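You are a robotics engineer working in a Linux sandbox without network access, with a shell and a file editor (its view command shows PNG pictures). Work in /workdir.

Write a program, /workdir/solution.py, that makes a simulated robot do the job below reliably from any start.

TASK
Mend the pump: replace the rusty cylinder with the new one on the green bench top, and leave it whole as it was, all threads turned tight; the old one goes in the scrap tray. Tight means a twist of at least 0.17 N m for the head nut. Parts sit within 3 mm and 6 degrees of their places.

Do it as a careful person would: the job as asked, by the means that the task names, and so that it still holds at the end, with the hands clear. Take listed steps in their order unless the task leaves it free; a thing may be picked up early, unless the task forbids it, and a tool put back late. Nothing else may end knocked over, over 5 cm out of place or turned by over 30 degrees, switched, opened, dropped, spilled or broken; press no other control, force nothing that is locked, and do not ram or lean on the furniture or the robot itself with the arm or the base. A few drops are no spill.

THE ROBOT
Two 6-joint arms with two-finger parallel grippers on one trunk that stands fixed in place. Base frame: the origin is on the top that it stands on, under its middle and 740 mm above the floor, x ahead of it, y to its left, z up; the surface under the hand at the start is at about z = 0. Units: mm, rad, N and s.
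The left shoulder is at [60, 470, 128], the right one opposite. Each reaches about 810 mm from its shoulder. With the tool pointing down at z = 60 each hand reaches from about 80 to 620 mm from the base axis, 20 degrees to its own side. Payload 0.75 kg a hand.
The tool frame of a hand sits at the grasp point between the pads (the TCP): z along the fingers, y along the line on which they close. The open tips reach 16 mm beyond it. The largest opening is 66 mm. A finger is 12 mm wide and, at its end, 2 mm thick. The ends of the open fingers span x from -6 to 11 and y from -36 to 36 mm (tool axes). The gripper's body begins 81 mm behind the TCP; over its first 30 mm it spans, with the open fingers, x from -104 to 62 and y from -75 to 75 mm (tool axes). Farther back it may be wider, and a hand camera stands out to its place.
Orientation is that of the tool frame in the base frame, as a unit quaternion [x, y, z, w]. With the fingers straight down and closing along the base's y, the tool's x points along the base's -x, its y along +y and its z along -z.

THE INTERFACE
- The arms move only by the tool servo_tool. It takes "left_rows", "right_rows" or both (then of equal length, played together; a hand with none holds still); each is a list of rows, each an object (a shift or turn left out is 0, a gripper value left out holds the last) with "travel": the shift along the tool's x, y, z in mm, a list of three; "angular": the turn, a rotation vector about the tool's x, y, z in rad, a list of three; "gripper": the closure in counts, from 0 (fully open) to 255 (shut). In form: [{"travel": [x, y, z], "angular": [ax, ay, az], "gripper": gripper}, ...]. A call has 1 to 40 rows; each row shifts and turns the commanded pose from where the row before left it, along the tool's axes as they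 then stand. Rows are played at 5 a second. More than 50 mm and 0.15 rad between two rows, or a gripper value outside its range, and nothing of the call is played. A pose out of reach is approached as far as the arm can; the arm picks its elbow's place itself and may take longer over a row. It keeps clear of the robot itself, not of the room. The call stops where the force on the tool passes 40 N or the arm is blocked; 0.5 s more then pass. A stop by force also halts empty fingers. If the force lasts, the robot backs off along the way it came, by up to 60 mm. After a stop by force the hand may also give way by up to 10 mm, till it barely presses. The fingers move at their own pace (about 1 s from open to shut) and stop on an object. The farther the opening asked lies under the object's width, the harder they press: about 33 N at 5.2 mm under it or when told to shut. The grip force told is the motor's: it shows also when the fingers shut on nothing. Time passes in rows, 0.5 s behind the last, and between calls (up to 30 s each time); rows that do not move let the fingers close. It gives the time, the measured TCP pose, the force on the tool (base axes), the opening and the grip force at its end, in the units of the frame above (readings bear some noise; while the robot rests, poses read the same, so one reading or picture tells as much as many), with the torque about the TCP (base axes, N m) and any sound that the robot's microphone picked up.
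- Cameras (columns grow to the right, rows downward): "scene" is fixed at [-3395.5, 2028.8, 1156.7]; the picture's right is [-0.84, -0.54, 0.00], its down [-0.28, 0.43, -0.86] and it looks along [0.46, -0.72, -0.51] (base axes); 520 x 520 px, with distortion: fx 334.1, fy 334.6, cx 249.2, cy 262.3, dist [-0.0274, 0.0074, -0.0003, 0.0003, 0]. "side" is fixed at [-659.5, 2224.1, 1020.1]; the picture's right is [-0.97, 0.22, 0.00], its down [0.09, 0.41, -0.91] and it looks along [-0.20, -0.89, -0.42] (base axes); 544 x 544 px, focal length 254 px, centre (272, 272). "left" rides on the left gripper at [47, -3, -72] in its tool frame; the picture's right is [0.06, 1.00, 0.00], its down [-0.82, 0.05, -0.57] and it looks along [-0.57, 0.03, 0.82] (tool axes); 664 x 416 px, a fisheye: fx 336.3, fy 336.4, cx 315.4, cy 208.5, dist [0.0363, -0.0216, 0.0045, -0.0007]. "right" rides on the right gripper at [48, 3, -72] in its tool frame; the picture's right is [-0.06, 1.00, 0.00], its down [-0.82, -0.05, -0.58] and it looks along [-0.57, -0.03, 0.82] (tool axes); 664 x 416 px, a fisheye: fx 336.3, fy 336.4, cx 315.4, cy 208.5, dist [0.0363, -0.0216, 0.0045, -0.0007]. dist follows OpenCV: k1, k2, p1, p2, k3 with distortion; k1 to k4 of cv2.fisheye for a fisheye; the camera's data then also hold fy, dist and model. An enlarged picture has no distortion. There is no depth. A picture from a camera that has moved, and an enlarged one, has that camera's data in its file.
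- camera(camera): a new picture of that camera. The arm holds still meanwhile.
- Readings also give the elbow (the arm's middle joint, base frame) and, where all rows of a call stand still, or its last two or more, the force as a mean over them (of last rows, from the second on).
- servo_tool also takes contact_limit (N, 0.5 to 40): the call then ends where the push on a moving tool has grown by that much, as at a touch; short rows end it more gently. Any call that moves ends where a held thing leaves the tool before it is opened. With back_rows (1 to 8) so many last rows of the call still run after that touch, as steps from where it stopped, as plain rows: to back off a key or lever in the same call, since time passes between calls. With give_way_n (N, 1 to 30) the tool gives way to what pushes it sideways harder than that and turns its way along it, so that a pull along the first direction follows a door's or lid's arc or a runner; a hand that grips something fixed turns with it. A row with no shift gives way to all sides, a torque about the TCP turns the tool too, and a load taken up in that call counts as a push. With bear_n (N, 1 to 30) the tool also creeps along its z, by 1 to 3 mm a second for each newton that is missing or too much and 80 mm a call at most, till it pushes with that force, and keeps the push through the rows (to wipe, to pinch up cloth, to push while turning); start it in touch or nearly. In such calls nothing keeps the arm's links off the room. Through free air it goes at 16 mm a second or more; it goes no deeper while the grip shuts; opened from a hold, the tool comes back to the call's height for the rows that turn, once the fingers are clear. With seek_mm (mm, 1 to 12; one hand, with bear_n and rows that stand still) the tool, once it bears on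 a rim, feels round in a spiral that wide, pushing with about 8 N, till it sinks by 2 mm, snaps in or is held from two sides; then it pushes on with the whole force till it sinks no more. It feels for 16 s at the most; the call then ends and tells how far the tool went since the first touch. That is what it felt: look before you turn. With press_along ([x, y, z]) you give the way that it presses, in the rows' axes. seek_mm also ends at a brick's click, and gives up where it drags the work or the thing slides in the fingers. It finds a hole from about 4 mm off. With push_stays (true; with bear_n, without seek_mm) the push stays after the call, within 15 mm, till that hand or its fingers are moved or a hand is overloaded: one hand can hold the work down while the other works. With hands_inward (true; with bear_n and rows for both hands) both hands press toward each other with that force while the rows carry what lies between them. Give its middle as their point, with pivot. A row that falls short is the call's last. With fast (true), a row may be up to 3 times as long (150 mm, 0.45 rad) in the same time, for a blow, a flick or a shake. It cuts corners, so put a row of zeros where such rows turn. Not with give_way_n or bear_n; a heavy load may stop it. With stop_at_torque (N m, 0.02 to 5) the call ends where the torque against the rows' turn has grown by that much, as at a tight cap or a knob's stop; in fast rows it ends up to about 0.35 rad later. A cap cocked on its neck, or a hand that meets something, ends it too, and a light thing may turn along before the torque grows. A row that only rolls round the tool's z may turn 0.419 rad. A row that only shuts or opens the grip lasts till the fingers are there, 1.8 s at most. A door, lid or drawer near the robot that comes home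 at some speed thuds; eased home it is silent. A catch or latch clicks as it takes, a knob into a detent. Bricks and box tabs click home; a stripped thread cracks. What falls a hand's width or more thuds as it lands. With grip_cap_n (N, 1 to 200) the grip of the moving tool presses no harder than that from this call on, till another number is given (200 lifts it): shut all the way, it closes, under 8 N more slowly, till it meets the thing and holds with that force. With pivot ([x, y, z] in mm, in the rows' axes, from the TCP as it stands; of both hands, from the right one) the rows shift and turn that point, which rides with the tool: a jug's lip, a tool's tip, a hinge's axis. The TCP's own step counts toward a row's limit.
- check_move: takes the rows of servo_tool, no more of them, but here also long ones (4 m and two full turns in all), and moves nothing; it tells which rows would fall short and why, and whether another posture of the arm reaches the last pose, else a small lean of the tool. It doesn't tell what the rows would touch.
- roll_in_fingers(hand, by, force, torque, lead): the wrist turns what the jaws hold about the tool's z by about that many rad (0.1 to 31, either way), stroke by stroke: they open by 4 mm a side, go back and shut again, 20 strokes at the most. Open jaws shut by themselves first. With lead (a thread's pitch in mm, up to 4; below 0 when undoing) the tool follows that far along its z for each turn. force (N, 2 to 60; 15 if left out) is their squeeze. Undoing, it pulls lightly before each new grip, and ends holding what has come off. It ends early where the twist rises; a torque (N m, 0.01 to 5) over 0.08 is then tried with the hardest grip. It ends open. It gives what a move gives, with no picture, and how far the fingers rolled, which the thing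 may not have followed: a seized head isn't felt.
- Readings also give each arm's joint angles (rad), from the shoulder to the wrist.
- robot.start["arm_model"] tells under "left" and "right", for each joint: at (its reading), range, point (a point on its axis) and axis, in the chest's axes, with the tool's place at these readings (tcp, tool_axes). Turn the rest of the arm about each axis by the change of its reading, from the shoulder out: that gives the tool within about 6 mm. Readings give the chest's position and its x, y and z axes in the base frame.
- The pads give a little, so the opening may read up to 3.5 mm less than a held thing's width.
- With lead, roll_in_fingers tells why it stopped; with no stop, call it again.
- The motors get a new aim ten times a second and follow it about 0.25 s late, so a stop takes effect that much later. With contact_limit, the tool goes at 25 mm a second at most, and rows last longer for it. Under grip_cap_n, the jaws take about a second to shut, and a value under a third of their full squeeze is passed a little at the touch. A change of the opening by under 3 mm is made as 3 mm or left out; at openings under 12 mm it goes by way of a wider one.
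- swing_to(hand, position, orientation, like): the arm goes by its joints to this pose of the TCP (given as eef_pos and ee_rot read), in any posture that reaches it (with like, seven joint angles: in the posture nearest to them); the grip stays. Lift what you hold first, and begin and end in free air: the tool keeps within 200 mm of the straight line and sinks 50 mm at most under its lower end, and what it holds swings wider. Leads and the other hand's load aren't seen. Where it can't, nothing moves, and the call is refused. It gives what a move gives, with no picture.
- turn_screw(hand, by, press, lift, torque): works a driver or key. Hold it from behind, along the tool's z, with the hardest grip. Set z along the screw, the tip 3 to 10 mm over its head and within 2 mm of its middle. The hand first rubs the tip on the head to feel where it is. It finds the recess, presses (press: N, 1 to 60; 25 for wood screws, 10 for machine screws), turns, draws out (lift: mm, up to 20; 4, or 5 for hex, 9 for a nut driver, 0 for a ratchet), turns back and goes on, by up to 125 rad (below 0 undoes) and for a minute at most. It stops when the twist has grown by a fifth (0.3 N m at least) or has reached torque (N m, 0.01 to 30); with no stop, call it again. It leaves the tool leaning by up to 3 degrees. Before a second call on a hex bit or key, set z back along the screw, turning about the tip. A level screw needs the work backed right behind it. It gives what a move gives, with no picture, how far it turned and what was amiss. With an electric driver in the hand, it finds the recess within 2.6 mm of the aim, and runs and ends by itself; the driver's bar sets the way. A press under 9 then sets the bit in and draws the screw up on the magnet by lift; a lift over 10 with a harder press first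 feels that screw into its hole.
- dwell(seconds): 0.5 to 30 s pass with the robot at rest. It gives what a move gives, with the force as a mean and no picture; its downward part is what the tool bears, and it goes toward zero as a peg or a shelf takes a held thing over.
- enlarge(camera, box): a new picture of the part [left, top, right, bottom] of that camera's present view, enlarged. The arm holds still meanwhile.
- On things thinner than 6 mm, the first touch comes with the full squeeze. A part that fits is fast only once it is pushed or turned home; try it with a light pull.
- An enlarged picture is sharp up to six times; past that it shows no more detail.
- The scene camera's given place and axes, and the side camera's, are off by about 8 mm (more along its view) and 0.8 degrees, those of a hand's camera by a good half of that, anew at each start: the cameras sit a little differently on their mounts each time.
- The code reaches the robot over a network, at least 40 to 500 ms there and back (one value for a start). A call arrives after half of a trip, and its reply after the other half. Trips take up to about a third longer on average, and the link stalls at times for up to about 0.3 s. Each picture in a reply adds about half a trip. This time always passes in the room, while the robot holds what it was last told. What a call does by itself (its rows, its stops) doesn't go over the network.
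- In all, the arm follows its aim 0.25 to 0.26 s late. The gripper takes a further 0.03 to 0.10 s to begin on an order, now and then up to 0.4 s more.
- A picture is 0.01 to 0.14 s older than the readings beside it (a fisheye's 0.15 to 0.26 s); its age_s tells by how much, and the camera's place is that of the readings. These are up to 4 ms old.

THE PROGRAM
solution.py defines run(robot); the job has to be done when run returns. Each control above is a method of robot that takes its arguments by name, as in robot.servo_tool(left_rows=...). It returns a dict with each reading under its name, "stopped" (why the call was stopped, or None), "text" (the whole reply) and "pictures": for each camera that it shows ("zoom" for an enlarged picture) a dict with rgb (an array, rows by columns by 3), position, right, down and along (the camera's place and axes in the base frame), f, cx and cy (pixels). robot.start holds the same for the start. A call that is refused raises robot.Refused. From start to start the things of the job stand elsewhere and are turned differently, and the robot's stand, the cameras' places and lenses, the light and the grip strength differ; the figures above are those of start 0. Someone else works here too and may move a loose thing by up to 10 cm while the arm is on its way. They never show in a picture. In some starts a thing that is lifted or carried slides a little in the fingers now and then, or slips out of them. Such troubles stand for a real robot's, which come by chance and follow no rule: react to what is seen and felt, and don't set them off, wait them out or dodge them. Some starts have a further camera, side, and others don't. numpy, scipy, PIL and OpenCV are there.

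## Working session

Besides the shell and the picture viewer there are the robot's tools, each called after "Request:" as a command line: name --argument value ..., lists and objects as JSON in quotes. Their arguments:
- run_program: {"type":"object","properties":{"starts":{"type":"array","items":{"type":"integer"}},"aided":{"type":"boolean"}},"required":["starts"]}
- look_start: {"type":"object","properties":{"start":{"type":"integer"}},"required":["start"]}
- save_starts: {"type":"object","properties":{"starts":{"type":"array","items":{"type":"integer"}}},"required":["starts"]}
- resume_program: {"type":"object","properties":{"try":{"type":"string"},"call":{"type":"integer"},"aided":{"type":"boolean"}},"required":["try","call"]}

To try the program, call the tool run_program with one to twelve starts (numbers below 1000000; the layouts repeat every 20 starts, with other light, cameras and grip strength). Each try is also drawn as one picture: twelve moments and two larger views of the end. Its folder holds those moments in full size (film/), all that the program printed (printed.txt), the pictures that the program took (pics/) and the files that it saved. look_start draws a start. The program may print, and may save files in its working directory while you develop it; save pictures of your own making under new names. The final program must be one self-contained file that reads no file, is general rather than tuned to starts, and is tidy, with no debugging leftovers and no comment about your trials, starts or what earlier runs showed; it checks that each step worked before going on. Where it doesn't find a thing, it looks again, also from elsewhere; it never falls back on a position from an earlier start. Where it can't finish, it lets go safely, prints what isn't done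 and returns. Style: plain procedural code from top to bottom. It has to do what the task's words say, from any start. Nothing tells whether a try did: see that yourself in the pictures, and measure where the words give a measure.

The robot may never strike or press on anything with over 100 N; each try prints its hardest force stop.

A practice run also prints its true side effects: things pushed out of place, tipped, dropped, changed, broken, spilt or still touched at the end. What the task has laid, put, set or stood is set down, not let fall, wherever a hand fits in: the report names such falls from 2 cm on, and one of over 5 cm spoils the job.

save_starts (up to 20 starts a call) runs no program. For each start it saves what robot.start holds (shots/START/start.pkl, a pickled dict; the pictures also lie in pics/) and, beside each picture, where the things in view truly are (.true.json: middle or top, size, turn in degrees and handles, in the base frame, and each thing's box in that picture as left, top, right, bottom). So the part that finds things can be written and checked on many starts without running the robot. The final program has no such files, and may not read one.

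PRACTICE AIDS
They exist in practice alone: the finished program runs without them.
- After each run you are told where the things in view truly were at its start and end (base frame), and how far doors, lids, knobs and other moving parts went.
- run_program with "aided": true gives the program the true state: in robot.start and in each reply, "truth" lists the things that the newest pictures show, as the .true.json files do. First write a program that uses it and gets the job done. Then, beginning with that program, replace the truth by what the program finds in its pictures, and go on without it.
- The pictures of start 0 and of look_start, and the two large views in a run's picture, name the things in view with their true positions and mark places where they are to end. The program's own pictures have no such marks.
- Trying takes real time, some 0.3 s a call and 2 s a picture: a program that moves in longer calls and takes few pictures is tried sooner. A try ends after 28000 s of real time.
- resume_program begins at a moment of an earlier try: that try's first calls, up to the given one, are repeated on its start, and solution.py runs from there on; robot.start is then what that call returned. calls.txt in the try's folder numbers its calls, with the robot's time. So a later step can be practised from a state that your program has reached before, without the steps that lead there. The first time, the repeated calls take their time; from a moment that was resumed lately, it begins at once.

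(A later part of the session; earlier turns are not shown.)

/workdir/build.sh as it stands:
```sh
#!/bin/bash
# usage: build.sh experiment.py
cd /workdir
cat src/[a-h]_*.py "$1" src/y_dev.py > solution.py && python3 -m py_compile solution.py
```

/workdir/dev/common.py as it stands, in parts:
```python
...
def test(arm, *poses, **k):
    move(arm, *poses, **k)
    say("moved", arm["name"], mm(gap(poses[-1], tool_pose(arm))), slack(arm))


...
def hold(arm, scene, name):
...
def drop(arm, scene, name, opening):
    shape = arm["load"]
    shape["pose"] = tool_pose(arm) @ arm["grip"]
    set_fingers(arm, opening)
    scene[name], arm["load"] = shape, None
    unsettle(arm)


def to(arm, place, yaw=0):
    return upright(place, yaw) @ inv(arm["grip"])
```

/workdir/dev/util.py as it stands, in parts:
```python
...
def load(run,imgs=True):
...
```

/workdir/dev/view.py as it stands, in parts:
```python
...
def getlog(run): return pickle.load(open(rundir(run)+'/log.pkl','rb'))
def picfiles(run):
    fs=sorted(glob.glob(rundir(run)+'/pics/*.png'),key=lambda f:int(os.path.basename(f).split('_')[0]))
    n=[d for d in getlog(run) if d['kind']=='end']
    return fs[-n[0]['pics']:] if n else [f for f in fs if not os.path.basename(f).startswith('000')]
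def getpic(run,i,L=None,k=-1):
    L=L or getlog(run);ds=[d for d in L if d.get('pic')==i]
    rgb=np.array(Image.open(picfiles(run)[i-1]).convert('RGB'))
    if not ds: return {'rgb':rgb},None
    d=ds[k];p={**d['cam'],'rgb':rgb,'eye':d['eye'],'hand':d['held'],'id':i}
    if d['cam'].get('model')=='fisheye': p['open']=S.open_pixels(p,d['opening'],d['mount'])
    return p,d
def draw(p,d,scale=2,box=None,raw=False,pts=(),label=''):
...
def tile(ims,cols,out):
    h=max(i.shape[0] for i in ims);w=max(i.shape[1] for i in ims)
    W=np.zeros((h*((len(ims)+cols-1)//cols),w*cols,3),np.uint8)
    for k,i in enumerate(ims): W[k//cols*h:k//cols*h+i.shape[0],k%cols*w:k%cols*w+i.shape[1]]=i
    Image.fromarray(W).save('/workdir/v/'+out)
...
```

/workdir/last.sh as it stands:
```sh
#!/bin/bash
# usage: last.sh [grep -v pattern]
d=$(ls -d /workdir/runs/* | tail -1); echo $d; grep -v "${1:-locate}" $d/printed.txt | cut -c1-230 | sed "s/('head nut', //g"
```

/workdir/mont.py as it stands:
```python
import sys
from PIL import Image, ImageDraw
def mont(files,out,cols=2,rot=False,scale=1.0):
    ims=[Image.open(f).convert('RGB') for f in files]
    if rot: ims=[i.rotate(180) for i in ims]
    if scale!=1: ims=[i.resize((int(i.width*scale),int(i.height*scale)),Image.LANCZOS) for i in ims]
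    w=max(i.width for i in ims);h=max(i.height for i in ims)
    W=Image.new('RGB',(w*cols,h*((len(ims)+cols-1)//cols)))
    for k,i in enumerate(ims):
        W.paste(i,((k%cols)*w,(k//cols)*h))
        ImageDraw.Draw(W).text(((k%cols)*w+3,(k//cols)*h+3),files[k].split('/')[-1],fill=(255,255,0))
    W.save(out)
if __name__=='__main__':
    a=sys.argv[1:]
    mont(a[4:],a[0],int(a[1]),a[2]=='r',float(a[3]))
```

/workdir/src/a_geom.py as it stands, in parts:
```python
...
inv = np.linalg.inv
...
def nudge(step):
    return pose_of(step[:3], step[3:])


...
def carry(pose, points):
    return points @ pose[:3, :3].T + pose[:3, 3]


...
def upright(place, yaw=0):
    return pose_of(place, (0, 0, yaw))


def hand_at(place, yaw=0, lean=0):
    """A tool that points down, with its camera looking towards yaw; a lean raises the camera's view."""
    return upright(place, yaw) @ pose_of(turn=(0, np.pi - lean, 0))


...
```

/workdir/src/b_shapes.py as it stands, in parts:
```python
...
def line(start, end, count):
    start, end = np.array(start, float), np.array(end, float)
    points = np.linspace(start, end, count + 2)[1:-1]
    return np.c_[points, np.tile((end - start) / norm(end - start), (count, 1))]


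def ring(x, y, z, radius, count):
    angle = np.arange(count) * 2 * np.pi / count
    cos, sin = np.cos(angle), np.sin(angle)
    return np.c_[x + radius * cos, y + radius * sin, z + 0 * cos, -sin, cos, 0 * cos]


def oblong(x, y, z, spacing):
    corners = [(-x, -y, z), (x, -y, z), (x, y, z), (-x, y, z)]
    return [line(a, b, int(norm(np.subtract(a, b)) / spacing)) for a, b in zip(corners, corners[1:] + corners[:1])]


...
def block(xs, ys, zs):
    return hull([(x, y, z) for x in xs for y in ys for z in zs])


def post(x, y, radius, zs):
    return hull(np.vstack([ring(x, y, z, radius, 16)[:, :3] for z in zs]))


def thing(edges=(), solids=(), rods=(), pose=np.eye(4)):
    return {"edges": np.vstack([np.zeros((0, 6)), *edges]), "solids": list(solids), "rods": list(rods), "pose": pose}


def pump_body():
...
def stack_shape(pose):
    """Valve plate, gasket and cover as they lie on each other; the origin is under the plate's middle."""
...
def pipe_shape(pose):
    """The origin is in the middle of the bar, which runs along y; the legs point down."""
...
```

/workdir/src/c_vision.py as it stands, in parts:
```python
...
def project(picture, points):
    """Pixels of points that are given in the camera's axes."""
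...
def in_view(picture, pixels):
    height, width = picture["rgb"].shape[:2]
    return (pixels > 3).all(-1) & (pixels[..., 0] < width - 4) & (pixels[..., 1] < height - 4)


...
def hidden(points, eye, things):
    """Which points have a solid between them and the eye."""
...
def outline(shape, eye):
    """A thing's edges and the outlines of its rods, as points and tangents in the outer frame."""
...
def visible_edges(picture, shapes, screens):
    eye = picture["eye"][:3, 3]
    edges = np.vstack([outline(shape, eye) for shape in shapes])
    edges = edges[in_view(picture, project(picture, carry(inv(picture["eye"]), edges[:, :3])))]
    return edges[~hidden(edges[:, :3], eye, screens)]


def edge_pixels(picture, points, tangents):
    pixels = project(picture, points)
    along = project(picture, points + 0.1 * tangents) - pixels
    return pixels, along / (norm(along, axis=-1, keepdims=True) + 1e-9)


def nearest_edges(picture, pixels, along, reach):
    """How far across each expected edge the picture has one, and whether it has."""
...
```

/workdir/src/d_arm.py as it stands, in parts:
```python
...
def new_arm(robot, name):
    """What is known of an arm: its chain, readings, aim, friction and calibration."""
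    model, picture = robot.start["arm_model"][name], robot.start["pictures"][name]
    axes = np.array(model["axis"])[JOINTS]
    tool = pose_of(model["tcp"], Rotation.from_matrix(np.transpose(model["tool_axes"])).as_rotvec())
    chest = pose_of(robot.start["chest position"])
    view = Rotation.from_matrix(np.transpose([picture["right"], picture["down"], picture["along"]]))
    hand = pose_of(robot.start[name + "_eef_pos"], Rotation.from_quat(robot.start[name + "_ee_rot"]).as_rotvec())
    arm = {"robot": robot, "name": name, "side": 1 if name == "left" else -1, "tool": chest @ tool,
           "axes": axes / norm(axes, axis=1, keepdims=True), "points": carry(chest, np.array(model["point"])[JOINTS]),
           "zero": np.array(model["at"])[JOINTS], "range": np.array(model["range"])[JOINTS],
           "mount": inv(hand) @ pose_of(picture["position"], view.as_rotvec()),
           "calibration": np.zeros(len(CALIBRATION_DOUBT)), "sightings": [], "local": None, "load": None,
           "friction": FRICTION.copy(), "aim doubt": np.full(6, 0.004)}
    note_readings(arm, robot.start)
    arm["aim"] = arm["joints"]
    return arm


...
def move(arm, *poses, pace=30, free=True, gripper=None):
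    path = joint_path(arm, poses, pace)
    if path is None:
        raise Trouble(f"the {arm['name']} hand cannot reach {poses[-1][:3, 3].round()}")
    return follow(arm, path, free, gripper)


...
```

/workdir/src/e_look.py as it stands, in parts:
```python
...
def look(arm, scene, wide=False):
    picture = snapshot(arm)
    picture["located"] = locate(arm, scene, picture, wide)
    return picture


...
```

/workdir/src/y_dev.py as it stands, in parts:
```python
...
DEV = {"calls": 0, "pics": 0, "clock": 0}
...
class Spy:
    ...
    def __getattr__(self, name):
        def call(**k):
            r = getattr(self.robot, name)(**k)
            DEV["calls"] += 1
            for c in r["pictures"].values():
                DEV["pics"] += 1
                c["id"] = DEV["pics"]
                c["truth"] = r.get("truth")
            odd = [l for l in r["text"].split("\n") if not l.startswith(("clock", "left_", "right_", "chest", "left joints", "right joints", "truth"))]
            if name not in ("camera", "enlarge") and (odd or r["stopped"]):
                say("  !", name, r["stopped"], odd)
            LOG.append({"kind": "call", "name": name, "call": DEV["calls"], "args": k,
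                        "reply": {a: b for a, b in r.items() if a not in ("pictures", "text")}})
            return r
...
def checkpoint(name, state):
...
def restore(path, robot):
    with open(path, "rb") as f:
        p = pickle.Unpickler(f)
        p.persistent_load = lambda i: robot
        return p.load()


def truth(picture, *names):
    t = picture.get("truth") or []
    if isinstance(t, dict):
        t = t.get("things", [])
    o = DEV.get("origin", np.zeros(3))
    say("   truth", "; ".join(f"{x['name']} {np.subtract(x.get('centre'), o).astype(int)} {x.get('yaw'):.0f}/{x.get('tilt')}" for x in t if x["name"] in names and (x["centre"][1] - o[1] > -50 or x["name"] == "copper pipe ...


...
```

View /workdir/v/a.png

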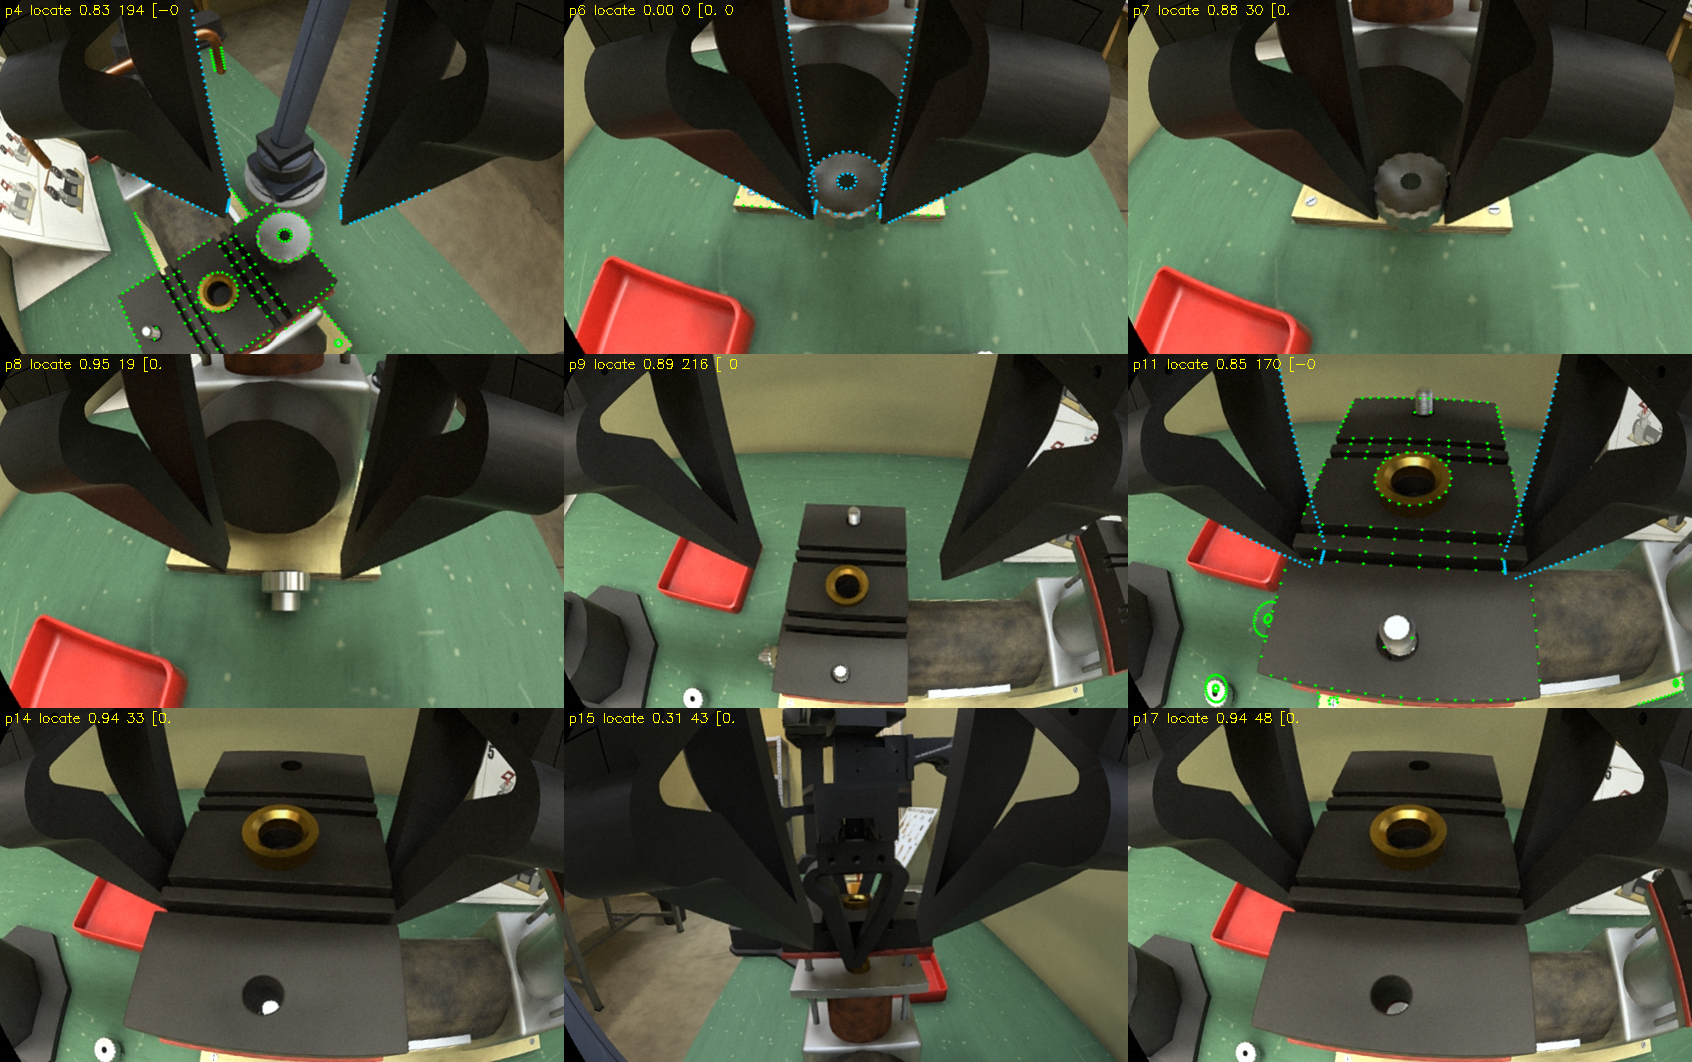

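```bash
cd /workdir; sed -i 's/"chest", "left joints"/"chest", "stops so far", "left joints"/' src/y_dev.py; cat > dev/e7.py <<'E'
def main(robot):
    scene, left, right = restore("/workdir/runs/010_start1/ck_e.pkl", robot)
    DEV["origin"] = np.array([125, 30, 0])
    names = "valve plate", "head gasket", "head cover", "rusty cylinder", "outlet valve"
    def zoom(arm, box=(150, 40, 480, 300)):
        robot.enlarge(camera=arm["name"], box=list(box))
    move(left, hand_at((100, 200, 230), -0.8), hand_at((180, 390, 200), -1.57), hand_at((180, 390, 60), -1.57), pace=20)
    test(left, hand_at((180, 390, 24), -1.57), pace=6)
    test(left, hand_at((180, 390, 14), -1.57), pace=2, free=False)
    drop(left, scene, "top", 66)
    move(left, hand_at((180, 390, 70), -1.57), pace=10)
    truth(look(left, scene), *names)
    move(left, hand_at((180, 390, 240), -1.57))
    for pose in (hand_at((0, 130, 240), -1.57), hand_at((-15, 110, 230), -0.8), hand_at((-10, 95, 205), 0)):
        move(left, pose)
        look(left, scene); zoom(left)
    test(left, hand_at((0, 95, 205), 0), hand_at((0, 95, 168), 0), pace=8)
    look(left, scene)
    scene["plate"] = thing(oblong(50, 28, 8, 4), [block((-50, 50), (-28, 28), (0, 8))], pose=upright((0, 95, 150)))
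    hold(left, scene, "plate")
    for z in (160, 180, 205):
        test(left, to(left, (0, 95, z)), pace=4)
        truth(look(left, scene), *names)
    move(left, hand_at((100, 150, 230), -0.8), hand_at((175, 170, 200), -1.57), hand_at((175, 170, 60), -1.57), pace=20)
    test(left, hand_at((175, 170, 24), -1.57), pace=6)
    test(left, hand_at((175, 170, 16), -1.57), pace=2, free=False)
    drop(left, scene, "plate", 66)
    move(left, hand_at((175, 170, 70), -1.57), pace=10)
    truth(look(left, scene), *names)
    move(left, hand_at((175, 170, 240), -1.57))
    for pose in (hand_at((0, 130, 240), -1.57), hand_at((-10, 95, 205), 0)):
        move(left, pose)
        look(left, scene); zoom(left)
    test(left, hand_at((0, 95, 205), 0), hand_at((0, 95, 146), 0), pace=8)
    look(left, scene)
    checkpoint("f", (scene, left, right))
    hold(left, scene, ("cylinder", 1))
    for z in (105, 115, 130, 150, 205):
        test(left, to(left, (0, 95, z)), pace=4)
        truth(look(left, scene), *names)
    for pose in (hand_at((0, 200, 255), -1.57), hand_at((88, 287, 200), -1.57), hand_at((88, 287, 90), -1.57)):
        move(left, pose)
    look(left, scene)
    test(left, to(left, (88, 287, 10), -1.57), pace=6)
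    test(left, to(left, (88, 287, 2), -1.57), pace=2, free=False)
    drop(left, scene, "old", 66)
    move(left, hand_at((88, 287, 100), -1.57), pace=10)
    truth(look(left, scene), *names)
    move(left, hand_at((88, 287, 240), -1.57))
    for pose in (hand_at((0, 130, 240), -1.57), hand_at((0, 170, 180), -1.57, 0.5), hand_at((-15, 110, 220), -0.8), hand_at((-10, 95, 205), 0)):
        move(left, pose)
        look(left, scene); zoom(left)
    checkpoint("g", (scene, left, right))
E
cat dev/common.py dev/e7.py > dev/cur.py; ./build.sh dev/cur.py
```

```text
(no output)
```

Request:
resume_program --try "runs/010_start1" --call 206 --aided true

```text
start 1: the program ran to its end; ended at 480 s after 73 calls; force stops 3, the hardest at 43 N; side effects: none; picture: runs/011_start1/film.png
truly, at the start (base frame, mm): cylinder middle [179.0, -219.0, 25.0], turned 48.0 degrees; valve plate middle [125.0, 125.0, 154.0], turned -90.0 degrees; head gasket middle [125.0, 125.0, 160.0], turned -90.0 degrees; head cover middle [125.0, 125.0, 176.0], turned -90.0 degrees; head cover middle [125.0, -65.0, 175.0], turned -90.0 degrees; head nut middle [164.0, 125.0, 194.0], turned -90.0 degrees; rusty cylinder middle [125.0, 125.0, 125.0], turned -90.0 degrees; pump scrap top [213.0, 317.0, 4.0], turned -95.0 degrees; leaflet middle [339.0, -265.0, 133.0], turned -90.0 degrees; scrap tray middle [213.0, 317.0, 13.0], turned -95.0 degrees
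truly, at the end (base frame, mm): cylinder middle [179.0, -219.0, 25.0], turned 48.0 degrees; valve plate middle [299.0, 198.0, 4.0], turned 180.0 degrees; outlet valve middle [299.0, 198.0, 11.0], turned 180.0 degrees; head cover middle [304.0, 421.0, 18.0], turned 180.0 degrees; cylinder middle [125.0, -65.0, 125.0], turned -90.0 degrees; valve plate middle [125.0, -65.0, 154.0], turned -90.0 degrees; head gasket middle [125.0, -65.0, 160.0], turned -90.0 degrees; head cover middle [125.0, -65.0, 175.0], turned -90.0 degrees; copper pipe middle [124.0, -64.0, 189.0], turned -180.0 degrees; head nut middle [114.0, 214.0, 11.0], turned 166.0 degrees; head nut middle [53.0, 291.0, 10.0], turned -18.0 degrees; head nut middle [86.0, -65.0, 194.0], turned -90.0 degrees; head nut middle [164.0, -65.0, 194.0], turned -90.0 degrees; rusty cylinder middle [212.0, 317.0, 29.0], turned 179.0 degrees; pump scrap top [213.0, 317.0, 4.0], turned -95.0 degrees; leaflet middle [339.0, -265.0, 133.0], turned -90.0 degrees
.4 -0.  -0.2] [-0.1 -0.1 -0.1]
[40 p17] CHECKPOINT f
[41 p17] hold ('cylinder', 1) [ -0.5  94.4 145.6] yaw -0.3 z [  0.23   0.11 -57.3 ] F [ 0.5 -0.6  1. ] slack [-0.5 -2.   1.5  2.  -1.   0.4] fr [ 1.7 13.9  7.1  2.7  4.1  2.4] open 54.8 32.5
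[42 p17] moved left [ 0.2 -0.1 -1.5] [ 0.2 -0.  -0. ] F [ 0.  -5.4  0.3] slack [ 0.  -0.3 -0.   1.   0.   0. ] fr [ 1.7 14.   7.1  2.7  4.1  2.4] open 54.8 32.7
[43 p18]    truth valve plate [174 168   4] 180/0; outlet valve [174 168  11] 180/0; head gasket [179 391   2] 180/0; head cover [179 391  18] 180/0; rusty cylinder [  0  94 129] -90/0
[44 p18] moved left [ 0.   1.2 -4.1] [1.  0.1 0. ] F [ 0.3 -5.3 -3.7] slack [ 0.  -5.1 -0.8  0.7 -2.1  0. ] fr [ 1.7 15.6  7.3  2.7  3.4  2.4] open 54.8 33.1
[45 p19]    truth valve plate [174 168   4] 180/0; outlet valve [174 168  11] 180/0; head gasket [179 391   2] 180/0; head cover [179 391  18] 180/0; rusty cylinder [  0  96 136] -90/1
[46 p19] moved left [-0.5  0.7 -0.7] [ 0.2 -0.   0. ] F [ 0.1 -2.7 -3.6] slack [-2.   0.2 -1.5  0.6 -0.1 -2. ] fr [ 1.7 15.5  7.7  2.7  3.4  2.4] open 54.8 33.0
[47 p20]    truth valve plate [174 168   4] 180/0; outlet valve [174 168  11] 180/0; head gasket [179 391   2] 180/0; head cover [179 391  18] 180/0; rusty cylinder [  0  95 154] -90/0
[48 p20] moved left [-0.1  0.8 -0.6] [-0.1 -0.2  0.2] F [-0.5  1.7 -5.1] slack [-1.5  2.8 -4.   0.   2.8 -0.1] fr [ 1.7 14.7  8.9  2.7  4.2  2.5] open 54.8 33.1
[49 p21]    truth valve plate [174 168   4] 180/0; outlet valve [174 168  11] 180/0; head gasket [179 391   2] 180/0; head cover [179 391  18] 180/0; rusty cylinder [  0  95 174] -90/0
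[50 p21] moved left [-1.5  0.4  1.8] [-0.3  0.1 -0.5] F [ 0.4 -3.6  0.3] slack [-0.   2.8  0.  -0.6 -0.   1.4] fr [ 1.7 15.5  8.9  2.5  4.2  2.1] open 54.8 32.9
[51 p22]    truth valve plate [174 168   4] 180/0; outlet valve [174 168  11] 180/0; head gasket [179 391   2] 180/0; head cover [179 391  18] 180/0; rusty cylinder [ -1  95 231] -91/0
[56 p23] moved left [-1.  -0.3 -1.3] [ 0.   0.2 -0. ] F [ 0.6 -1.6 -3.9] slack [-0.8 -1.8 -1.  -0.9  1.2 -0. ] fr [ 1.4 14.5  8.7  1.9  4.1  1.9] open 54.8 32.9
[57 p23] moved left [-0.5 -0.1  1.7] [-0.1 -0.3 -0.2] F [-1.5  5.4  8. ] slack [-5.4  8.9 -0.6  4.3 -3.7 -5. ] fr [ 1.4 14.5  8.7  1.9  4.1  1.9] open 54.8 32.6
[60 p24]    truth valve plate [174 168   4] 180/0; outlet valve [174 168  11] 180/0; head gasket [179 391   2] 180/0; head cover [179 391  18] 180/0; rusty cylinder [ 87 287  29] 179/0
[73 p32] CHECKPOINT g
```

```bash
cd /workdir; ./last.sh | head -16 | cut -c1-200; python3 dev/view.py 011 a.png 4 0.62 raw 1 2 6 11 12 13 15 22 25 27 29 31; python3 mont.py v/b.png 4 r 0.62 $(ls runs/011_start1/pics/*zoom.png | sed -n '1p;3p;4p;5p;6p;7p;8p;9p'); python3 - <<'E'
from PIL import Image
a=Image.open('/workdir/v/a.png');b=Image.open('/workdir/v/b.png');w=Image.new('RGB',(max(a.width,b.width),a.height+b.height));w.paste(a,(0,0));w.paste(b,(0,a.height));w.save('/workdir/v/m.png')
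E
```

```text
/workdir/runs/011_start1
[2 p0] moved left [-0.7  0.3 -1.4] [-0.1  0.2 -0.3] F [ 1.4  0.3 -4.5] slack [ 1.  -1.9 -0.8 -1.4  0.8  3.7] fr [ 2.8 14.7  7.7  2.8  2.5  4.4] open 57.7 33.1
[3 p0] moved left [-0.5  0.1  2.8] [ 0.1 -0.1 -0.2] F [-4.9 -0.1  8. ] slack [ -1.6  10.6   0.9   1.9 -10.2   1.4] fr [ 2.8 14.7  7.7  2.8  2.5  4.4] open 57.7 33.3
[6 p1]    truth valve plate [  0  95 154] -90/0; head gasket [179 391   2] 180/0; head cover [179 391  18] 180/0; rusty cylinder [  0  95 125] -90/0
[17 p7] moved left [-0.4  0.   0.7] [ 0.1  0.1 -0.1] F [-0.4 -1.   0.7] slack [ 0.1 -0.4  1.6 -0.9 -2.   1.2] fr [ 2.  13.7  7.2  1.9  3.5  3.3] open 65.9 0.0
[19 p8] hold plate [ -0.4  95.  168.7] yaw -0.1 z [ -0.17   0.11 -57.3 ] F [-0.2 -1.2  0.4] slack [ 0.1 -0.4  1.6 -0.9 -2.   1.2] fr [ 2.  13.7  7.2  1.9  3.5  3.3] open 55.5 33.0
[20 p8] moved left [-0.1 -0.3 -2.9] [ 0.2  0.1 -0. ] F [ 0.2 -2.8 -1. ] slack [ 0.  -0.4 -0.1 -1.   0.1  0. ] fr [ 2.  13.9  7.3  1.9  3.5  3.3] open 55.5 33.2
[21 p9]    truth valve plate [  0  95 161] -90/0; outlet valve [  0  95 168] -90/0; head gasket [179 391   2] 180/0; head cover [179 391  18] 180/0; rusty cylinder [  0  95 125] -90/0
[22 p9] moved left [ 0.1 -0.6 -1.7] [ 0.2  0.  -0. ] F [ 1.   0.9 -3.7] slack [ 0.  -2.7  0.3  0.3  0.2  0. ] fr [ 2.  14.7  7.2  1.9  3.6  3.3] open 55.5 33.0
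[23 p10]    truth valve plate [  0  95 182] -90/0; outlet valve [  0  95 189] -90/0; head gasket [179 391   2] 180/0; head cover [179 391  18] 180/0; rusty cylinder [  0  95 125] -90/0
[24 p10] moved left [ 0.  -0.2 -1. ] [ 0.3  0.  -0.1] F [ 1.3 -1.6 -1.4] slack [ 0.  -2.3  0.6  0.  -0.9  0.7] fr [ 2.  15.3  7.   1.9  3.3  3.3] open 55.5 32.6
[25 p11]    truth valve plate [  0  95 208] -90/0; outlet valve [  0  95 215] -90/0; head gasket [179 391   2] 180/0; head cover [179 391  18] 180/0; rusty cylinder [  0  95 125] -90/0
[27 p11] moved left [-0.3 -1.3 -0. ] [-0.1  0.1  0. ] F [-0.9  1.3 -1.8] slack [-0.5 -0.9  1.2 -1.3 -0.1  0.2] fr [ 1.8 15.2  7.3  2.4  3.4  3.3] open 55.5 32.9
[28 p11] moved left [-0.2 -1.5  3.1] [-0.1 -0.1 -0.1] F [0.3 1.9 4.6] slack [-2.8  6.   4.1  0.2 -6.6 -3. ] fr [ 1.8 15.2  7.3  2.4  3.4  3.3] open 55.5 32.5
[31 p12]    truth valve plate [174 168   4] 180/0; outlet valve [174 168  11] 180/0; head gasket [179 391   2] 180/0; head cover [179 391  18] 180/0; rusty cylinder [  0  95 125] -90/0
[39 p16] moved left [-0.1 -0.6 -0.2] [ 0.2 -0.1 -0.2] F [ 0.3 -0.4 -0.9] slack [-0.5 -2.   1.5  2.  -1.   0.4] fr [ 1.7 13.9  7.1  2.7  4.1  2.4] open 65.9 0.1
```

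View /workdir/v/m.png

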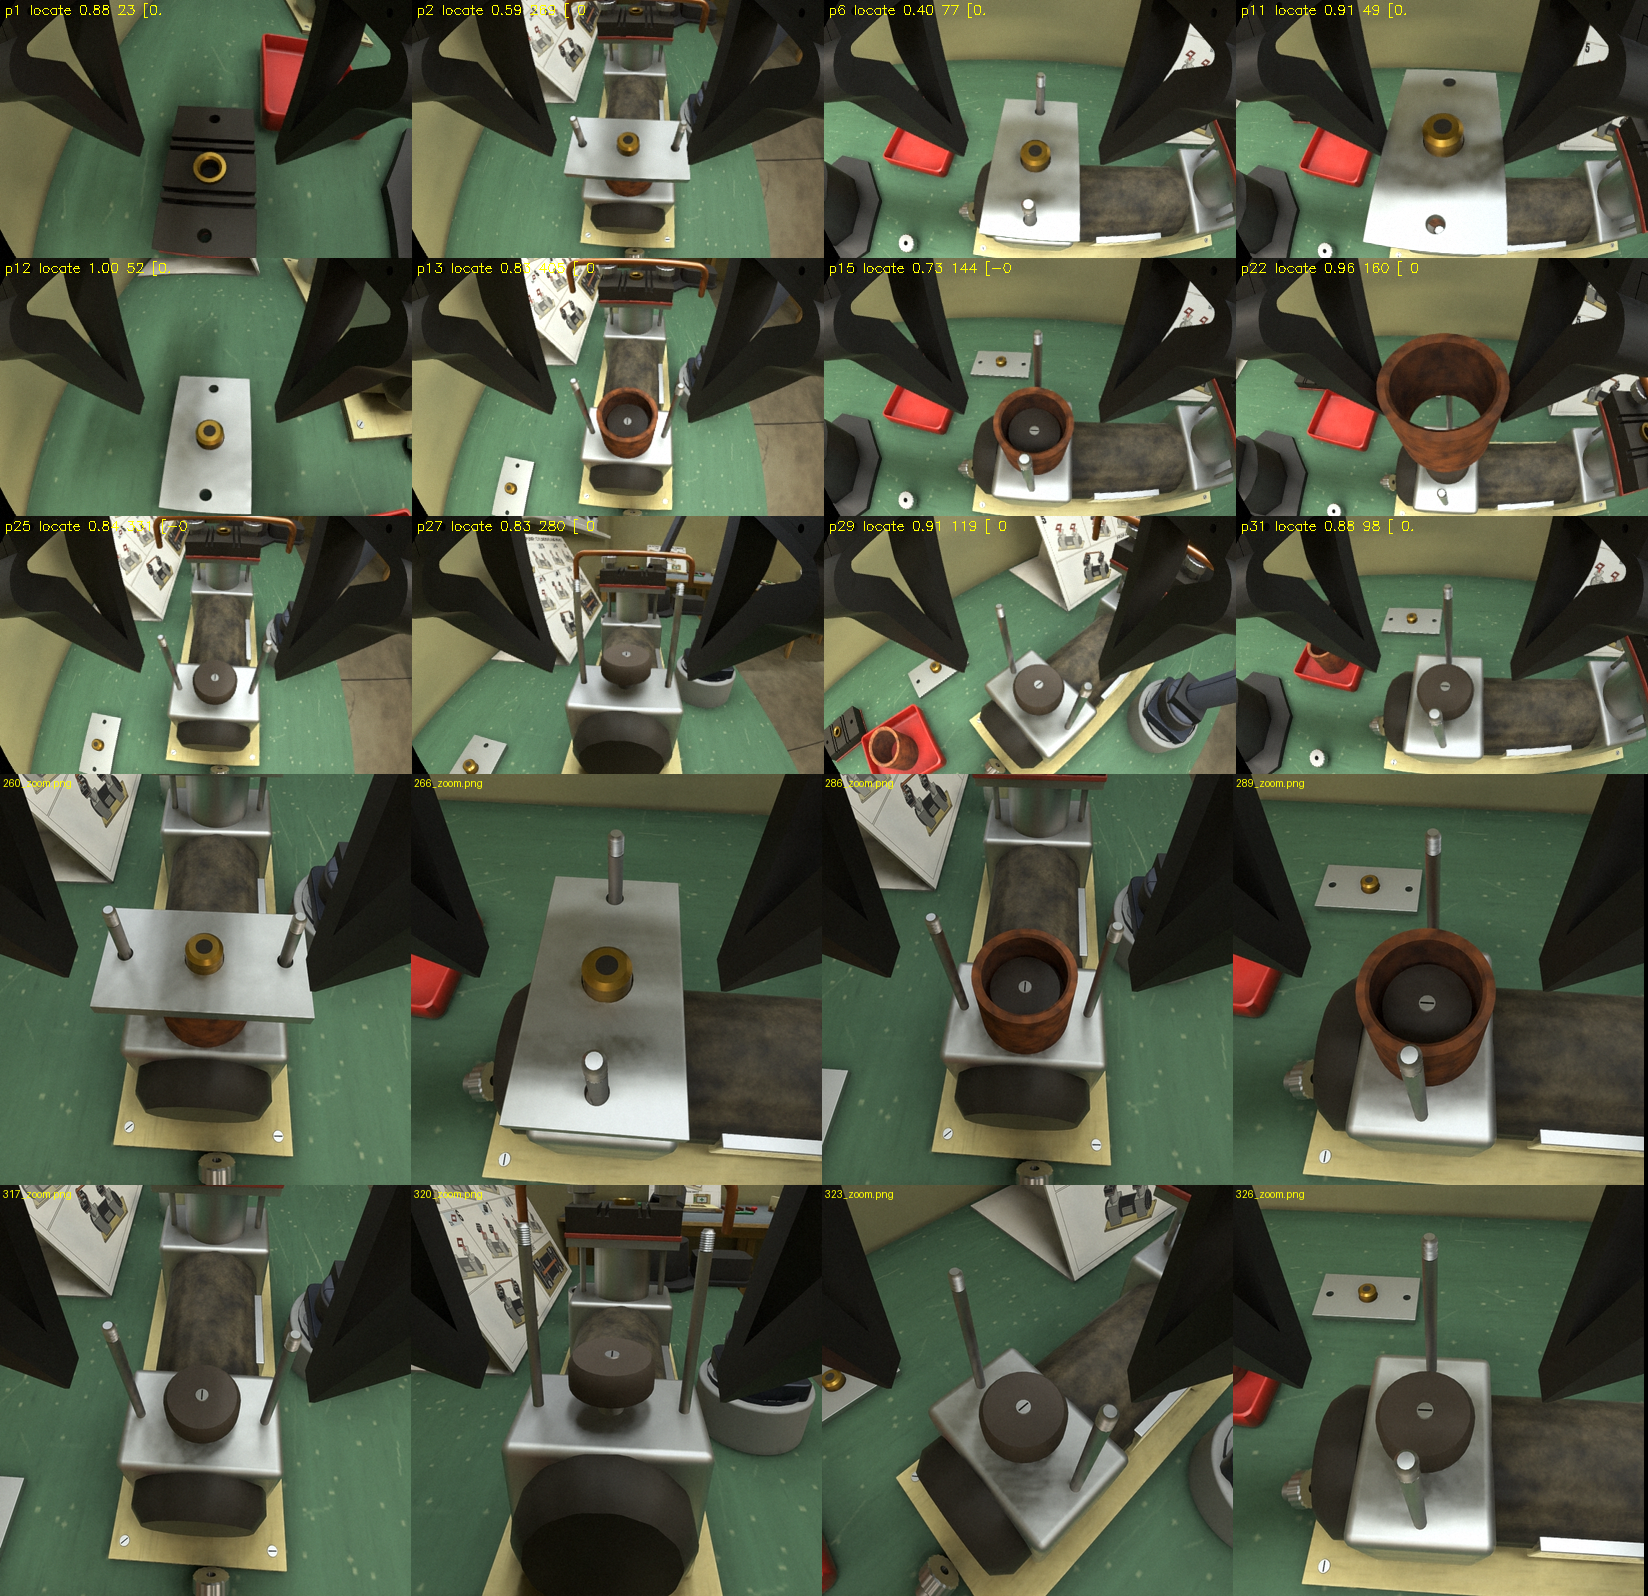

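```bash
cd /workdir/dev; cat > meas.py <<'E'
from view import *
import json
from scipy.optimize import least_squares
def campose(f):
    c=json.load(open(f[:-4]+'.json'));M=np.eye(4);M[:3,:3]=S.Rotation.from_matrix(np.array([c['right'],c['down'],c['along']]).T).as_matrix();M[:3,3]=c['position'];return c,M
def zoompic(run,i,L):
    """zoom picture i, posed by the located picture i-1"""
    fs=picfiles(run);p,d=getpic(run,i-1,L);c0,M0=campose(fs[i-2]);c,M=campose(fs[i-1])
    return {'rgb':np.array(Image.open(fs[i-1]).convert('RGB')),'f':c['f'],'cx':c['cx'],'cy':c['cy'],'eye':p['eye']@S.inv(M0)@M,'hand':d['held']},d
def solve(views,fun,x0,reaches=(8,5,3,2,2),free=True):
    """views: (picture, key); fun(x,key)->(shapes,screens)"""
    x=np.array(x0,float);n=len(x);steps=np.zeros((len(views),6))
    for reach in reaches:
        obs=[]
        for k,(p,key) in enumerate(views):
            eye=p['eye']@S.nudge(steps[k]);shapes,screens=fun(x,key)
            E=np.vstack([S.outline(s,eye[:3,3]) for s in shapes]);B=S.inv(eye)
            px,al=S.edge_pixels(p,S.carry(B,E[:,:3]),E[:,3:]@B[:3,:3].T)
            ac,miss,found=S.nearest_edges(p,px,al,reach)
            ok=found&S.in_view(p,px)&~S.hidden(E[:,:3],eye[:3,3],screens+p['hand'])
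            obs.append((ok,ac[ok],(px*ac).sum(1)[ok]+miss[ok]))
        def res(v):
            out=[]
            for k,((p,key),(ok,ac,t)) in enumerate(zip(views,obs)):
                st=v[n+6*k:n+6*k+6];eye=p['eye']@S.nudge(st)
                E=np.vstack([S.outline(s,eye[:3,3]) for s in fun(v[:n],key)[0]])[ok]
                out+= [(S.project(p,S.carry(S.inv(eye),E[:,:3]))*ac).sum(1)-t, st/np.array([1,1,1,.005,.005,.005])*(0.5 if free else 100)]
            return np.concatenate(out+[(v[:n]-x0)*0.05])
        r=least_squares(res,np.r_[x,steps.ravel()],loss='soft_l1',f_scale=reach/5,max_nfev=8,x_scale=np.r_[np.ones(n),np.tile([1,1,1,.005,.005,.005],len(views))])
        x,steps=r.x[:n],r.x[n:].reshape(-1,6)
    for k,(p,key) in enumerate(views): p['eye']=p['eye']@S.nudge(steps[k])
    return x,steps
E
cat > m1.py <<'E'
from meas import *
L=getlog('011');views=[(zoompic('011',i,L)[0],k) for i,k in ((3,'plate'),(5,'plate'),(7,'plate'),(14,'cyl'),(16,'cyl'),(26,'bare'),(28,'bare'),(30,'bare'),(32,'bare'))]
body=S.pump_body();good=S.stack_shape(S.upright((0,-95,150)))
names='stud_top stud_topr stud_r hole_r valve_r valve_z pist_r1 pist_z1 pist_r2 pist_z2 screw_r screw_z bore plx ply'.split()
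x0=[194,2.2,3,4,4,168,19,132,22,128,4,132.3,23.5,50,28]
def fun(x,key):
    b=dict(body);b['rods']=[((sx,y,103),(sx,y,184),x[2],16) for sx in(-39,39) for y in(-95,95)]
    e=[S.ring(sx,95,x[0],x[1],16) for sx in(-39,39)];sol=[]
    if key=='plate':
        e+=[S.ring(sx,95,158,x[3],24) for sx in(-39,39)]+[S.ring(0,95,x[5],x[4],24)]+[l+[0,95,0,0,0,0] for l in S.oblong(x[13],x[14],158,3)]
        sol=[PL,CY]+STUDS
    else:
        e+=[S.ring(0,95,x[11],x[10],20)]
        if key=='cyl': e+=[S.ring(0,95,150,27.5,60),S.ring(0,95,150,x[12],60)];sol=STUDS
        else: e+=[S.ring(0,95,x[7],x[6],50),S.ring(0,95,x[9],x[8],50)];sol=[PI]+STUDS
    t=S.thing(e,sol)
    return [b,good,t],[b,good,t]
PL=S.block((-50,50),(67,123),(150,158));CY=S.post(0,95,27.5,(100,150));PI=S.post(0,95,19,(112,128));STUDS=[S.post(sx,95,3,(100,191)) for sx in(-39,39)]
import sys
if len(sys.argv)>1: x,st=solve(views,fun,x0);print(dict(zip(names,x.round(2))));print(st[:,:3].round(1).tolist())
else: x=x0
ims=[]
for p,k in views[2:]:
    sh,scr=fun(x,k);ims.append(draw(p,None,1,box=(80,60,600,600),pts=[(S.visible_edges(p,sh,scr+p['hand'])[:,:3],(0,255,0))]))
tile([ims[i] for i in (0,2,3,4,5,6)],3,'a.png')
E
python3 m1.py 1
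```

```text
{'stud_top': np.float64(194.23), 'stud_topr': np.float64(1.99), 'stud_r': np.float64(2.96), 'hole_r': np.float64(3.92), 'valve_r': np.float64(3.95), 'valve_z': np.float64(168.21), 'pist_r1': np.float64(19.48), 'pist_z1': np.float64(132.74), 'pist_r2': np.float64(22.03), 'pist_z2': np.float64(128.23), 'screw_r': np.float64(3.57), 'screw_z': np.float64(133.29), 'bore': np.float64(22.42), 'plx': np.float64(50.05), 'ply': np.float64(27.9)}
[[0.0, 0.3, 0.1], [-0.0, 0.5, -0.3], [0.5, -0.5, -0.4], [0.0, 0.2, -0.2], [-0.3, 0.1, -0.7], [-0.0, -0.2, -0.2], [-0.1, -0.6, -0.1], [0.0, 0.0, -0.2], [-0.4, -0.4, -0.5]]
```

View /workdir/v/a.png

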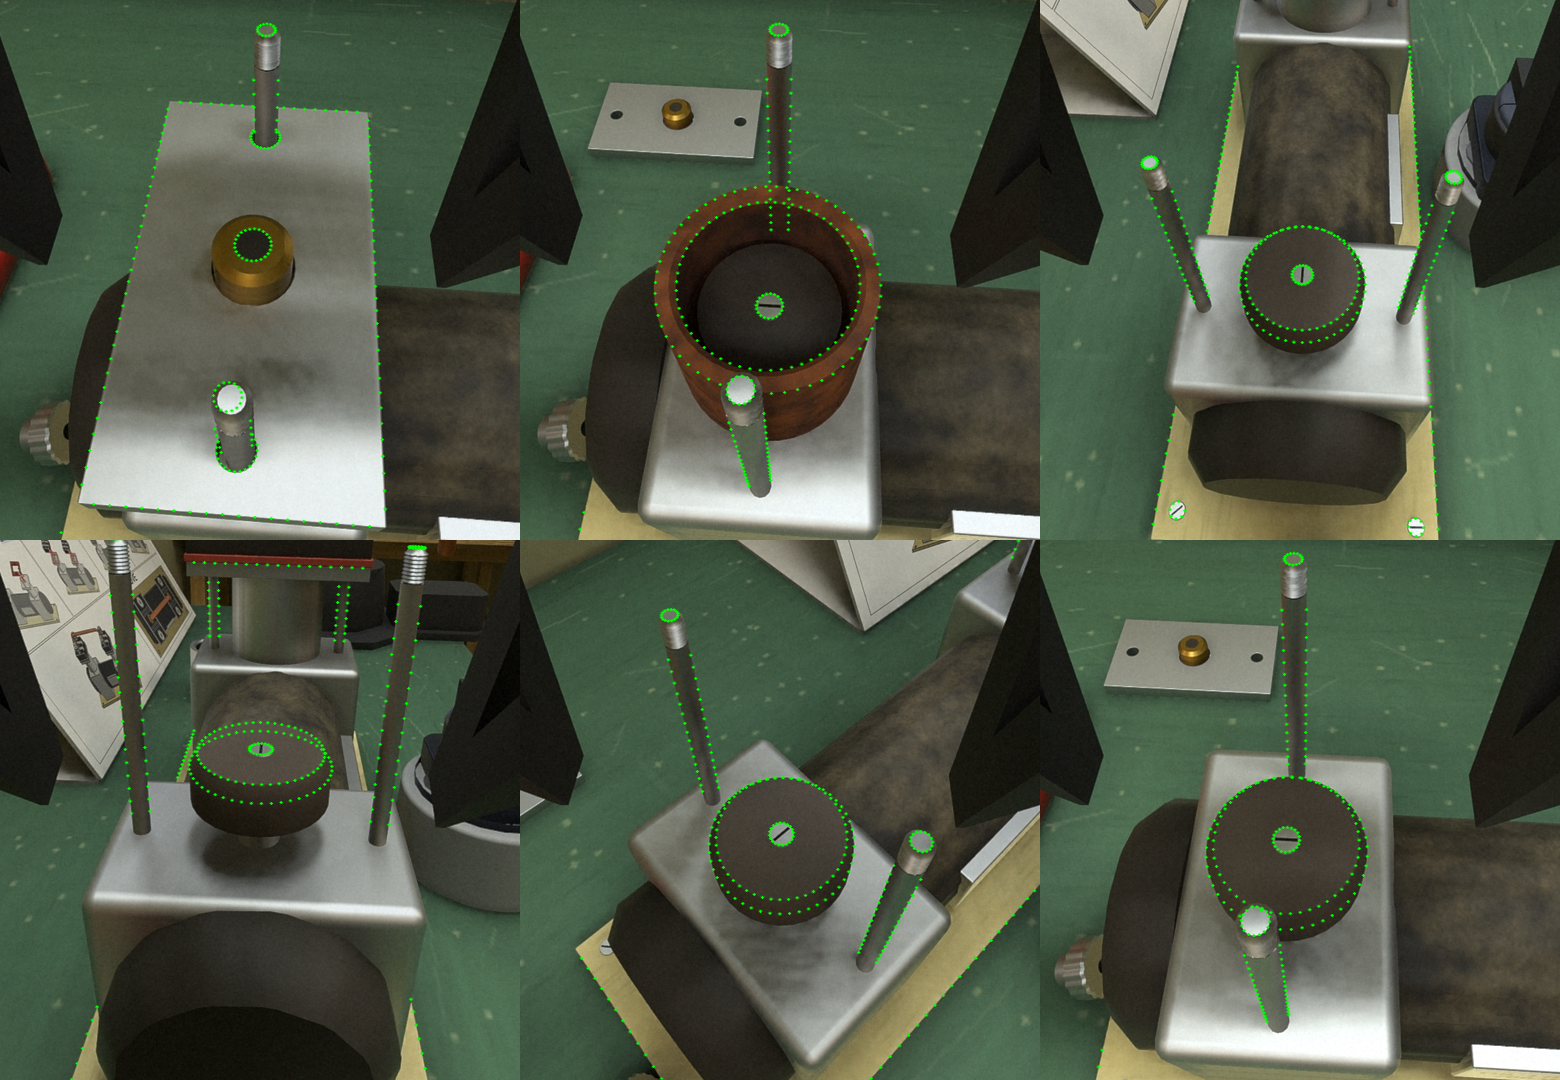

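```bash
cd /workdir/dev; cat > m2.py <<'E'
from meas import *
body=S.pump_body();good=S.stack_shape(S.upright((0,-95,150)));bad=S.stack_shape(S.upright((0,95,150)))
views=[]
for run,ids in (('005',(2,3,4,5,7,8,9,10,11,12)),):
    L=getlog(run);views+=[(getpic(run,i,L)[0],0) for i in ids]
def fun(x,key):
    e=[S.ring(sx,y,x[0],x[1],40) for sx in(-39,39) for y in(-95,95)]+[S.ring(sx,y,x[0],x[2],16) for sx in(-39,39) for y in(-95,95)]
    t=S.thing(e);return [body,good,bad,t],[body,good,bad,PIPE]+NUTS
PIPE=S.pipe_shape(S.upright((0,0,226)));NUTS=[S.thing([],[S.post(sx,y,12,(194,203.5)),S.post(sx,y,7.5,(184,194))]) for sx in(-39,39) for y in(-95,95)]
print(solve(views,fun,[204,11.8,3.1],(3,2,2))[0])
L=getlog('010');views=[(getpic('010',i,L)[0],0) for i in (9,10,11)]
def fun2(x,key):
    t=S.thing([S.ring(sx,95,184,x[0],24) for sx in(-39,39)]+[S.ring(0,95,189.2,x[1],24)]);return [body,good,bad,t],[body,good,bad]+ST
ST=[S.thing([],[S.post(sx,95,3.1,(100,194))]) for sx in(-39,39)]
print(solve(views,fun2,[4,8],(3,2,2))[0])
L=getlog('005');views=[(getpic('005',i,L)[0],0) for i in (1,2,3)]
def fun3(x,key):
    t=S.thing([S.ring(x[0],x[1],50,x[2],48),S.ring(x[0],x[1],50,x[3],48)]);return [body,good,bad,t],[body,good,bad,PIPE]+NUTS
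print(solve(views,fun3,[54,-249,27.5,22.5],(4,3,2,2))[0])
views2=[(getpic('005',i,L)[0],0) for i in (6,7,8)]
def fun4(x,key):
    t=S.thing([S.line((a,b,25),(c,d,25),20) for w,h in ((x[3],x[4]),(x[5],x[6])) for a,b,c,d in((-w+8,-h,w-8,-h),(-w+8,h,w-8,h),(w,-h+8,w,h-8),(-w,-h+8,-w,h-8))],pose=S.upright((x[0],x[1],0),x[2]/50));return [body,good,bad,t],[body,good,bad,PIPE]+NUTS
x=solve(views2,fun4,[88,287,np.radians(-95)*50,60,50,57,47],(3,2,2))[0];print(x)
ims=[]
for p,k in views2[:2]:
    sh,scr=fun4(x,k);P=S.visible_edges(p,sh[3:],scr+p['hand'])[:,:3];c=S.project(p,S.carry(S.inv(p['eye']),P)).mean(0).astype(int)
    ims.append(draw(p,None,3,box=(c[0]-80,max(c[1]-70,0),c[0]+80,c[1]+70),pts=[(P[::2],(0,255,0))]))
p=views[1][0];ims.append(draw(p,None,3,box=(130,40,290,180)))
tile(ims,3,'a.png')
E
python3 m2.py
```

```text
[204.26  11.77   3.05]
[4.02 7.23]
[  54.   -248.6    27.7    23.27]
[ 87.64 286.09 -82.68  58.74  50.05  58.75  47.17]
```

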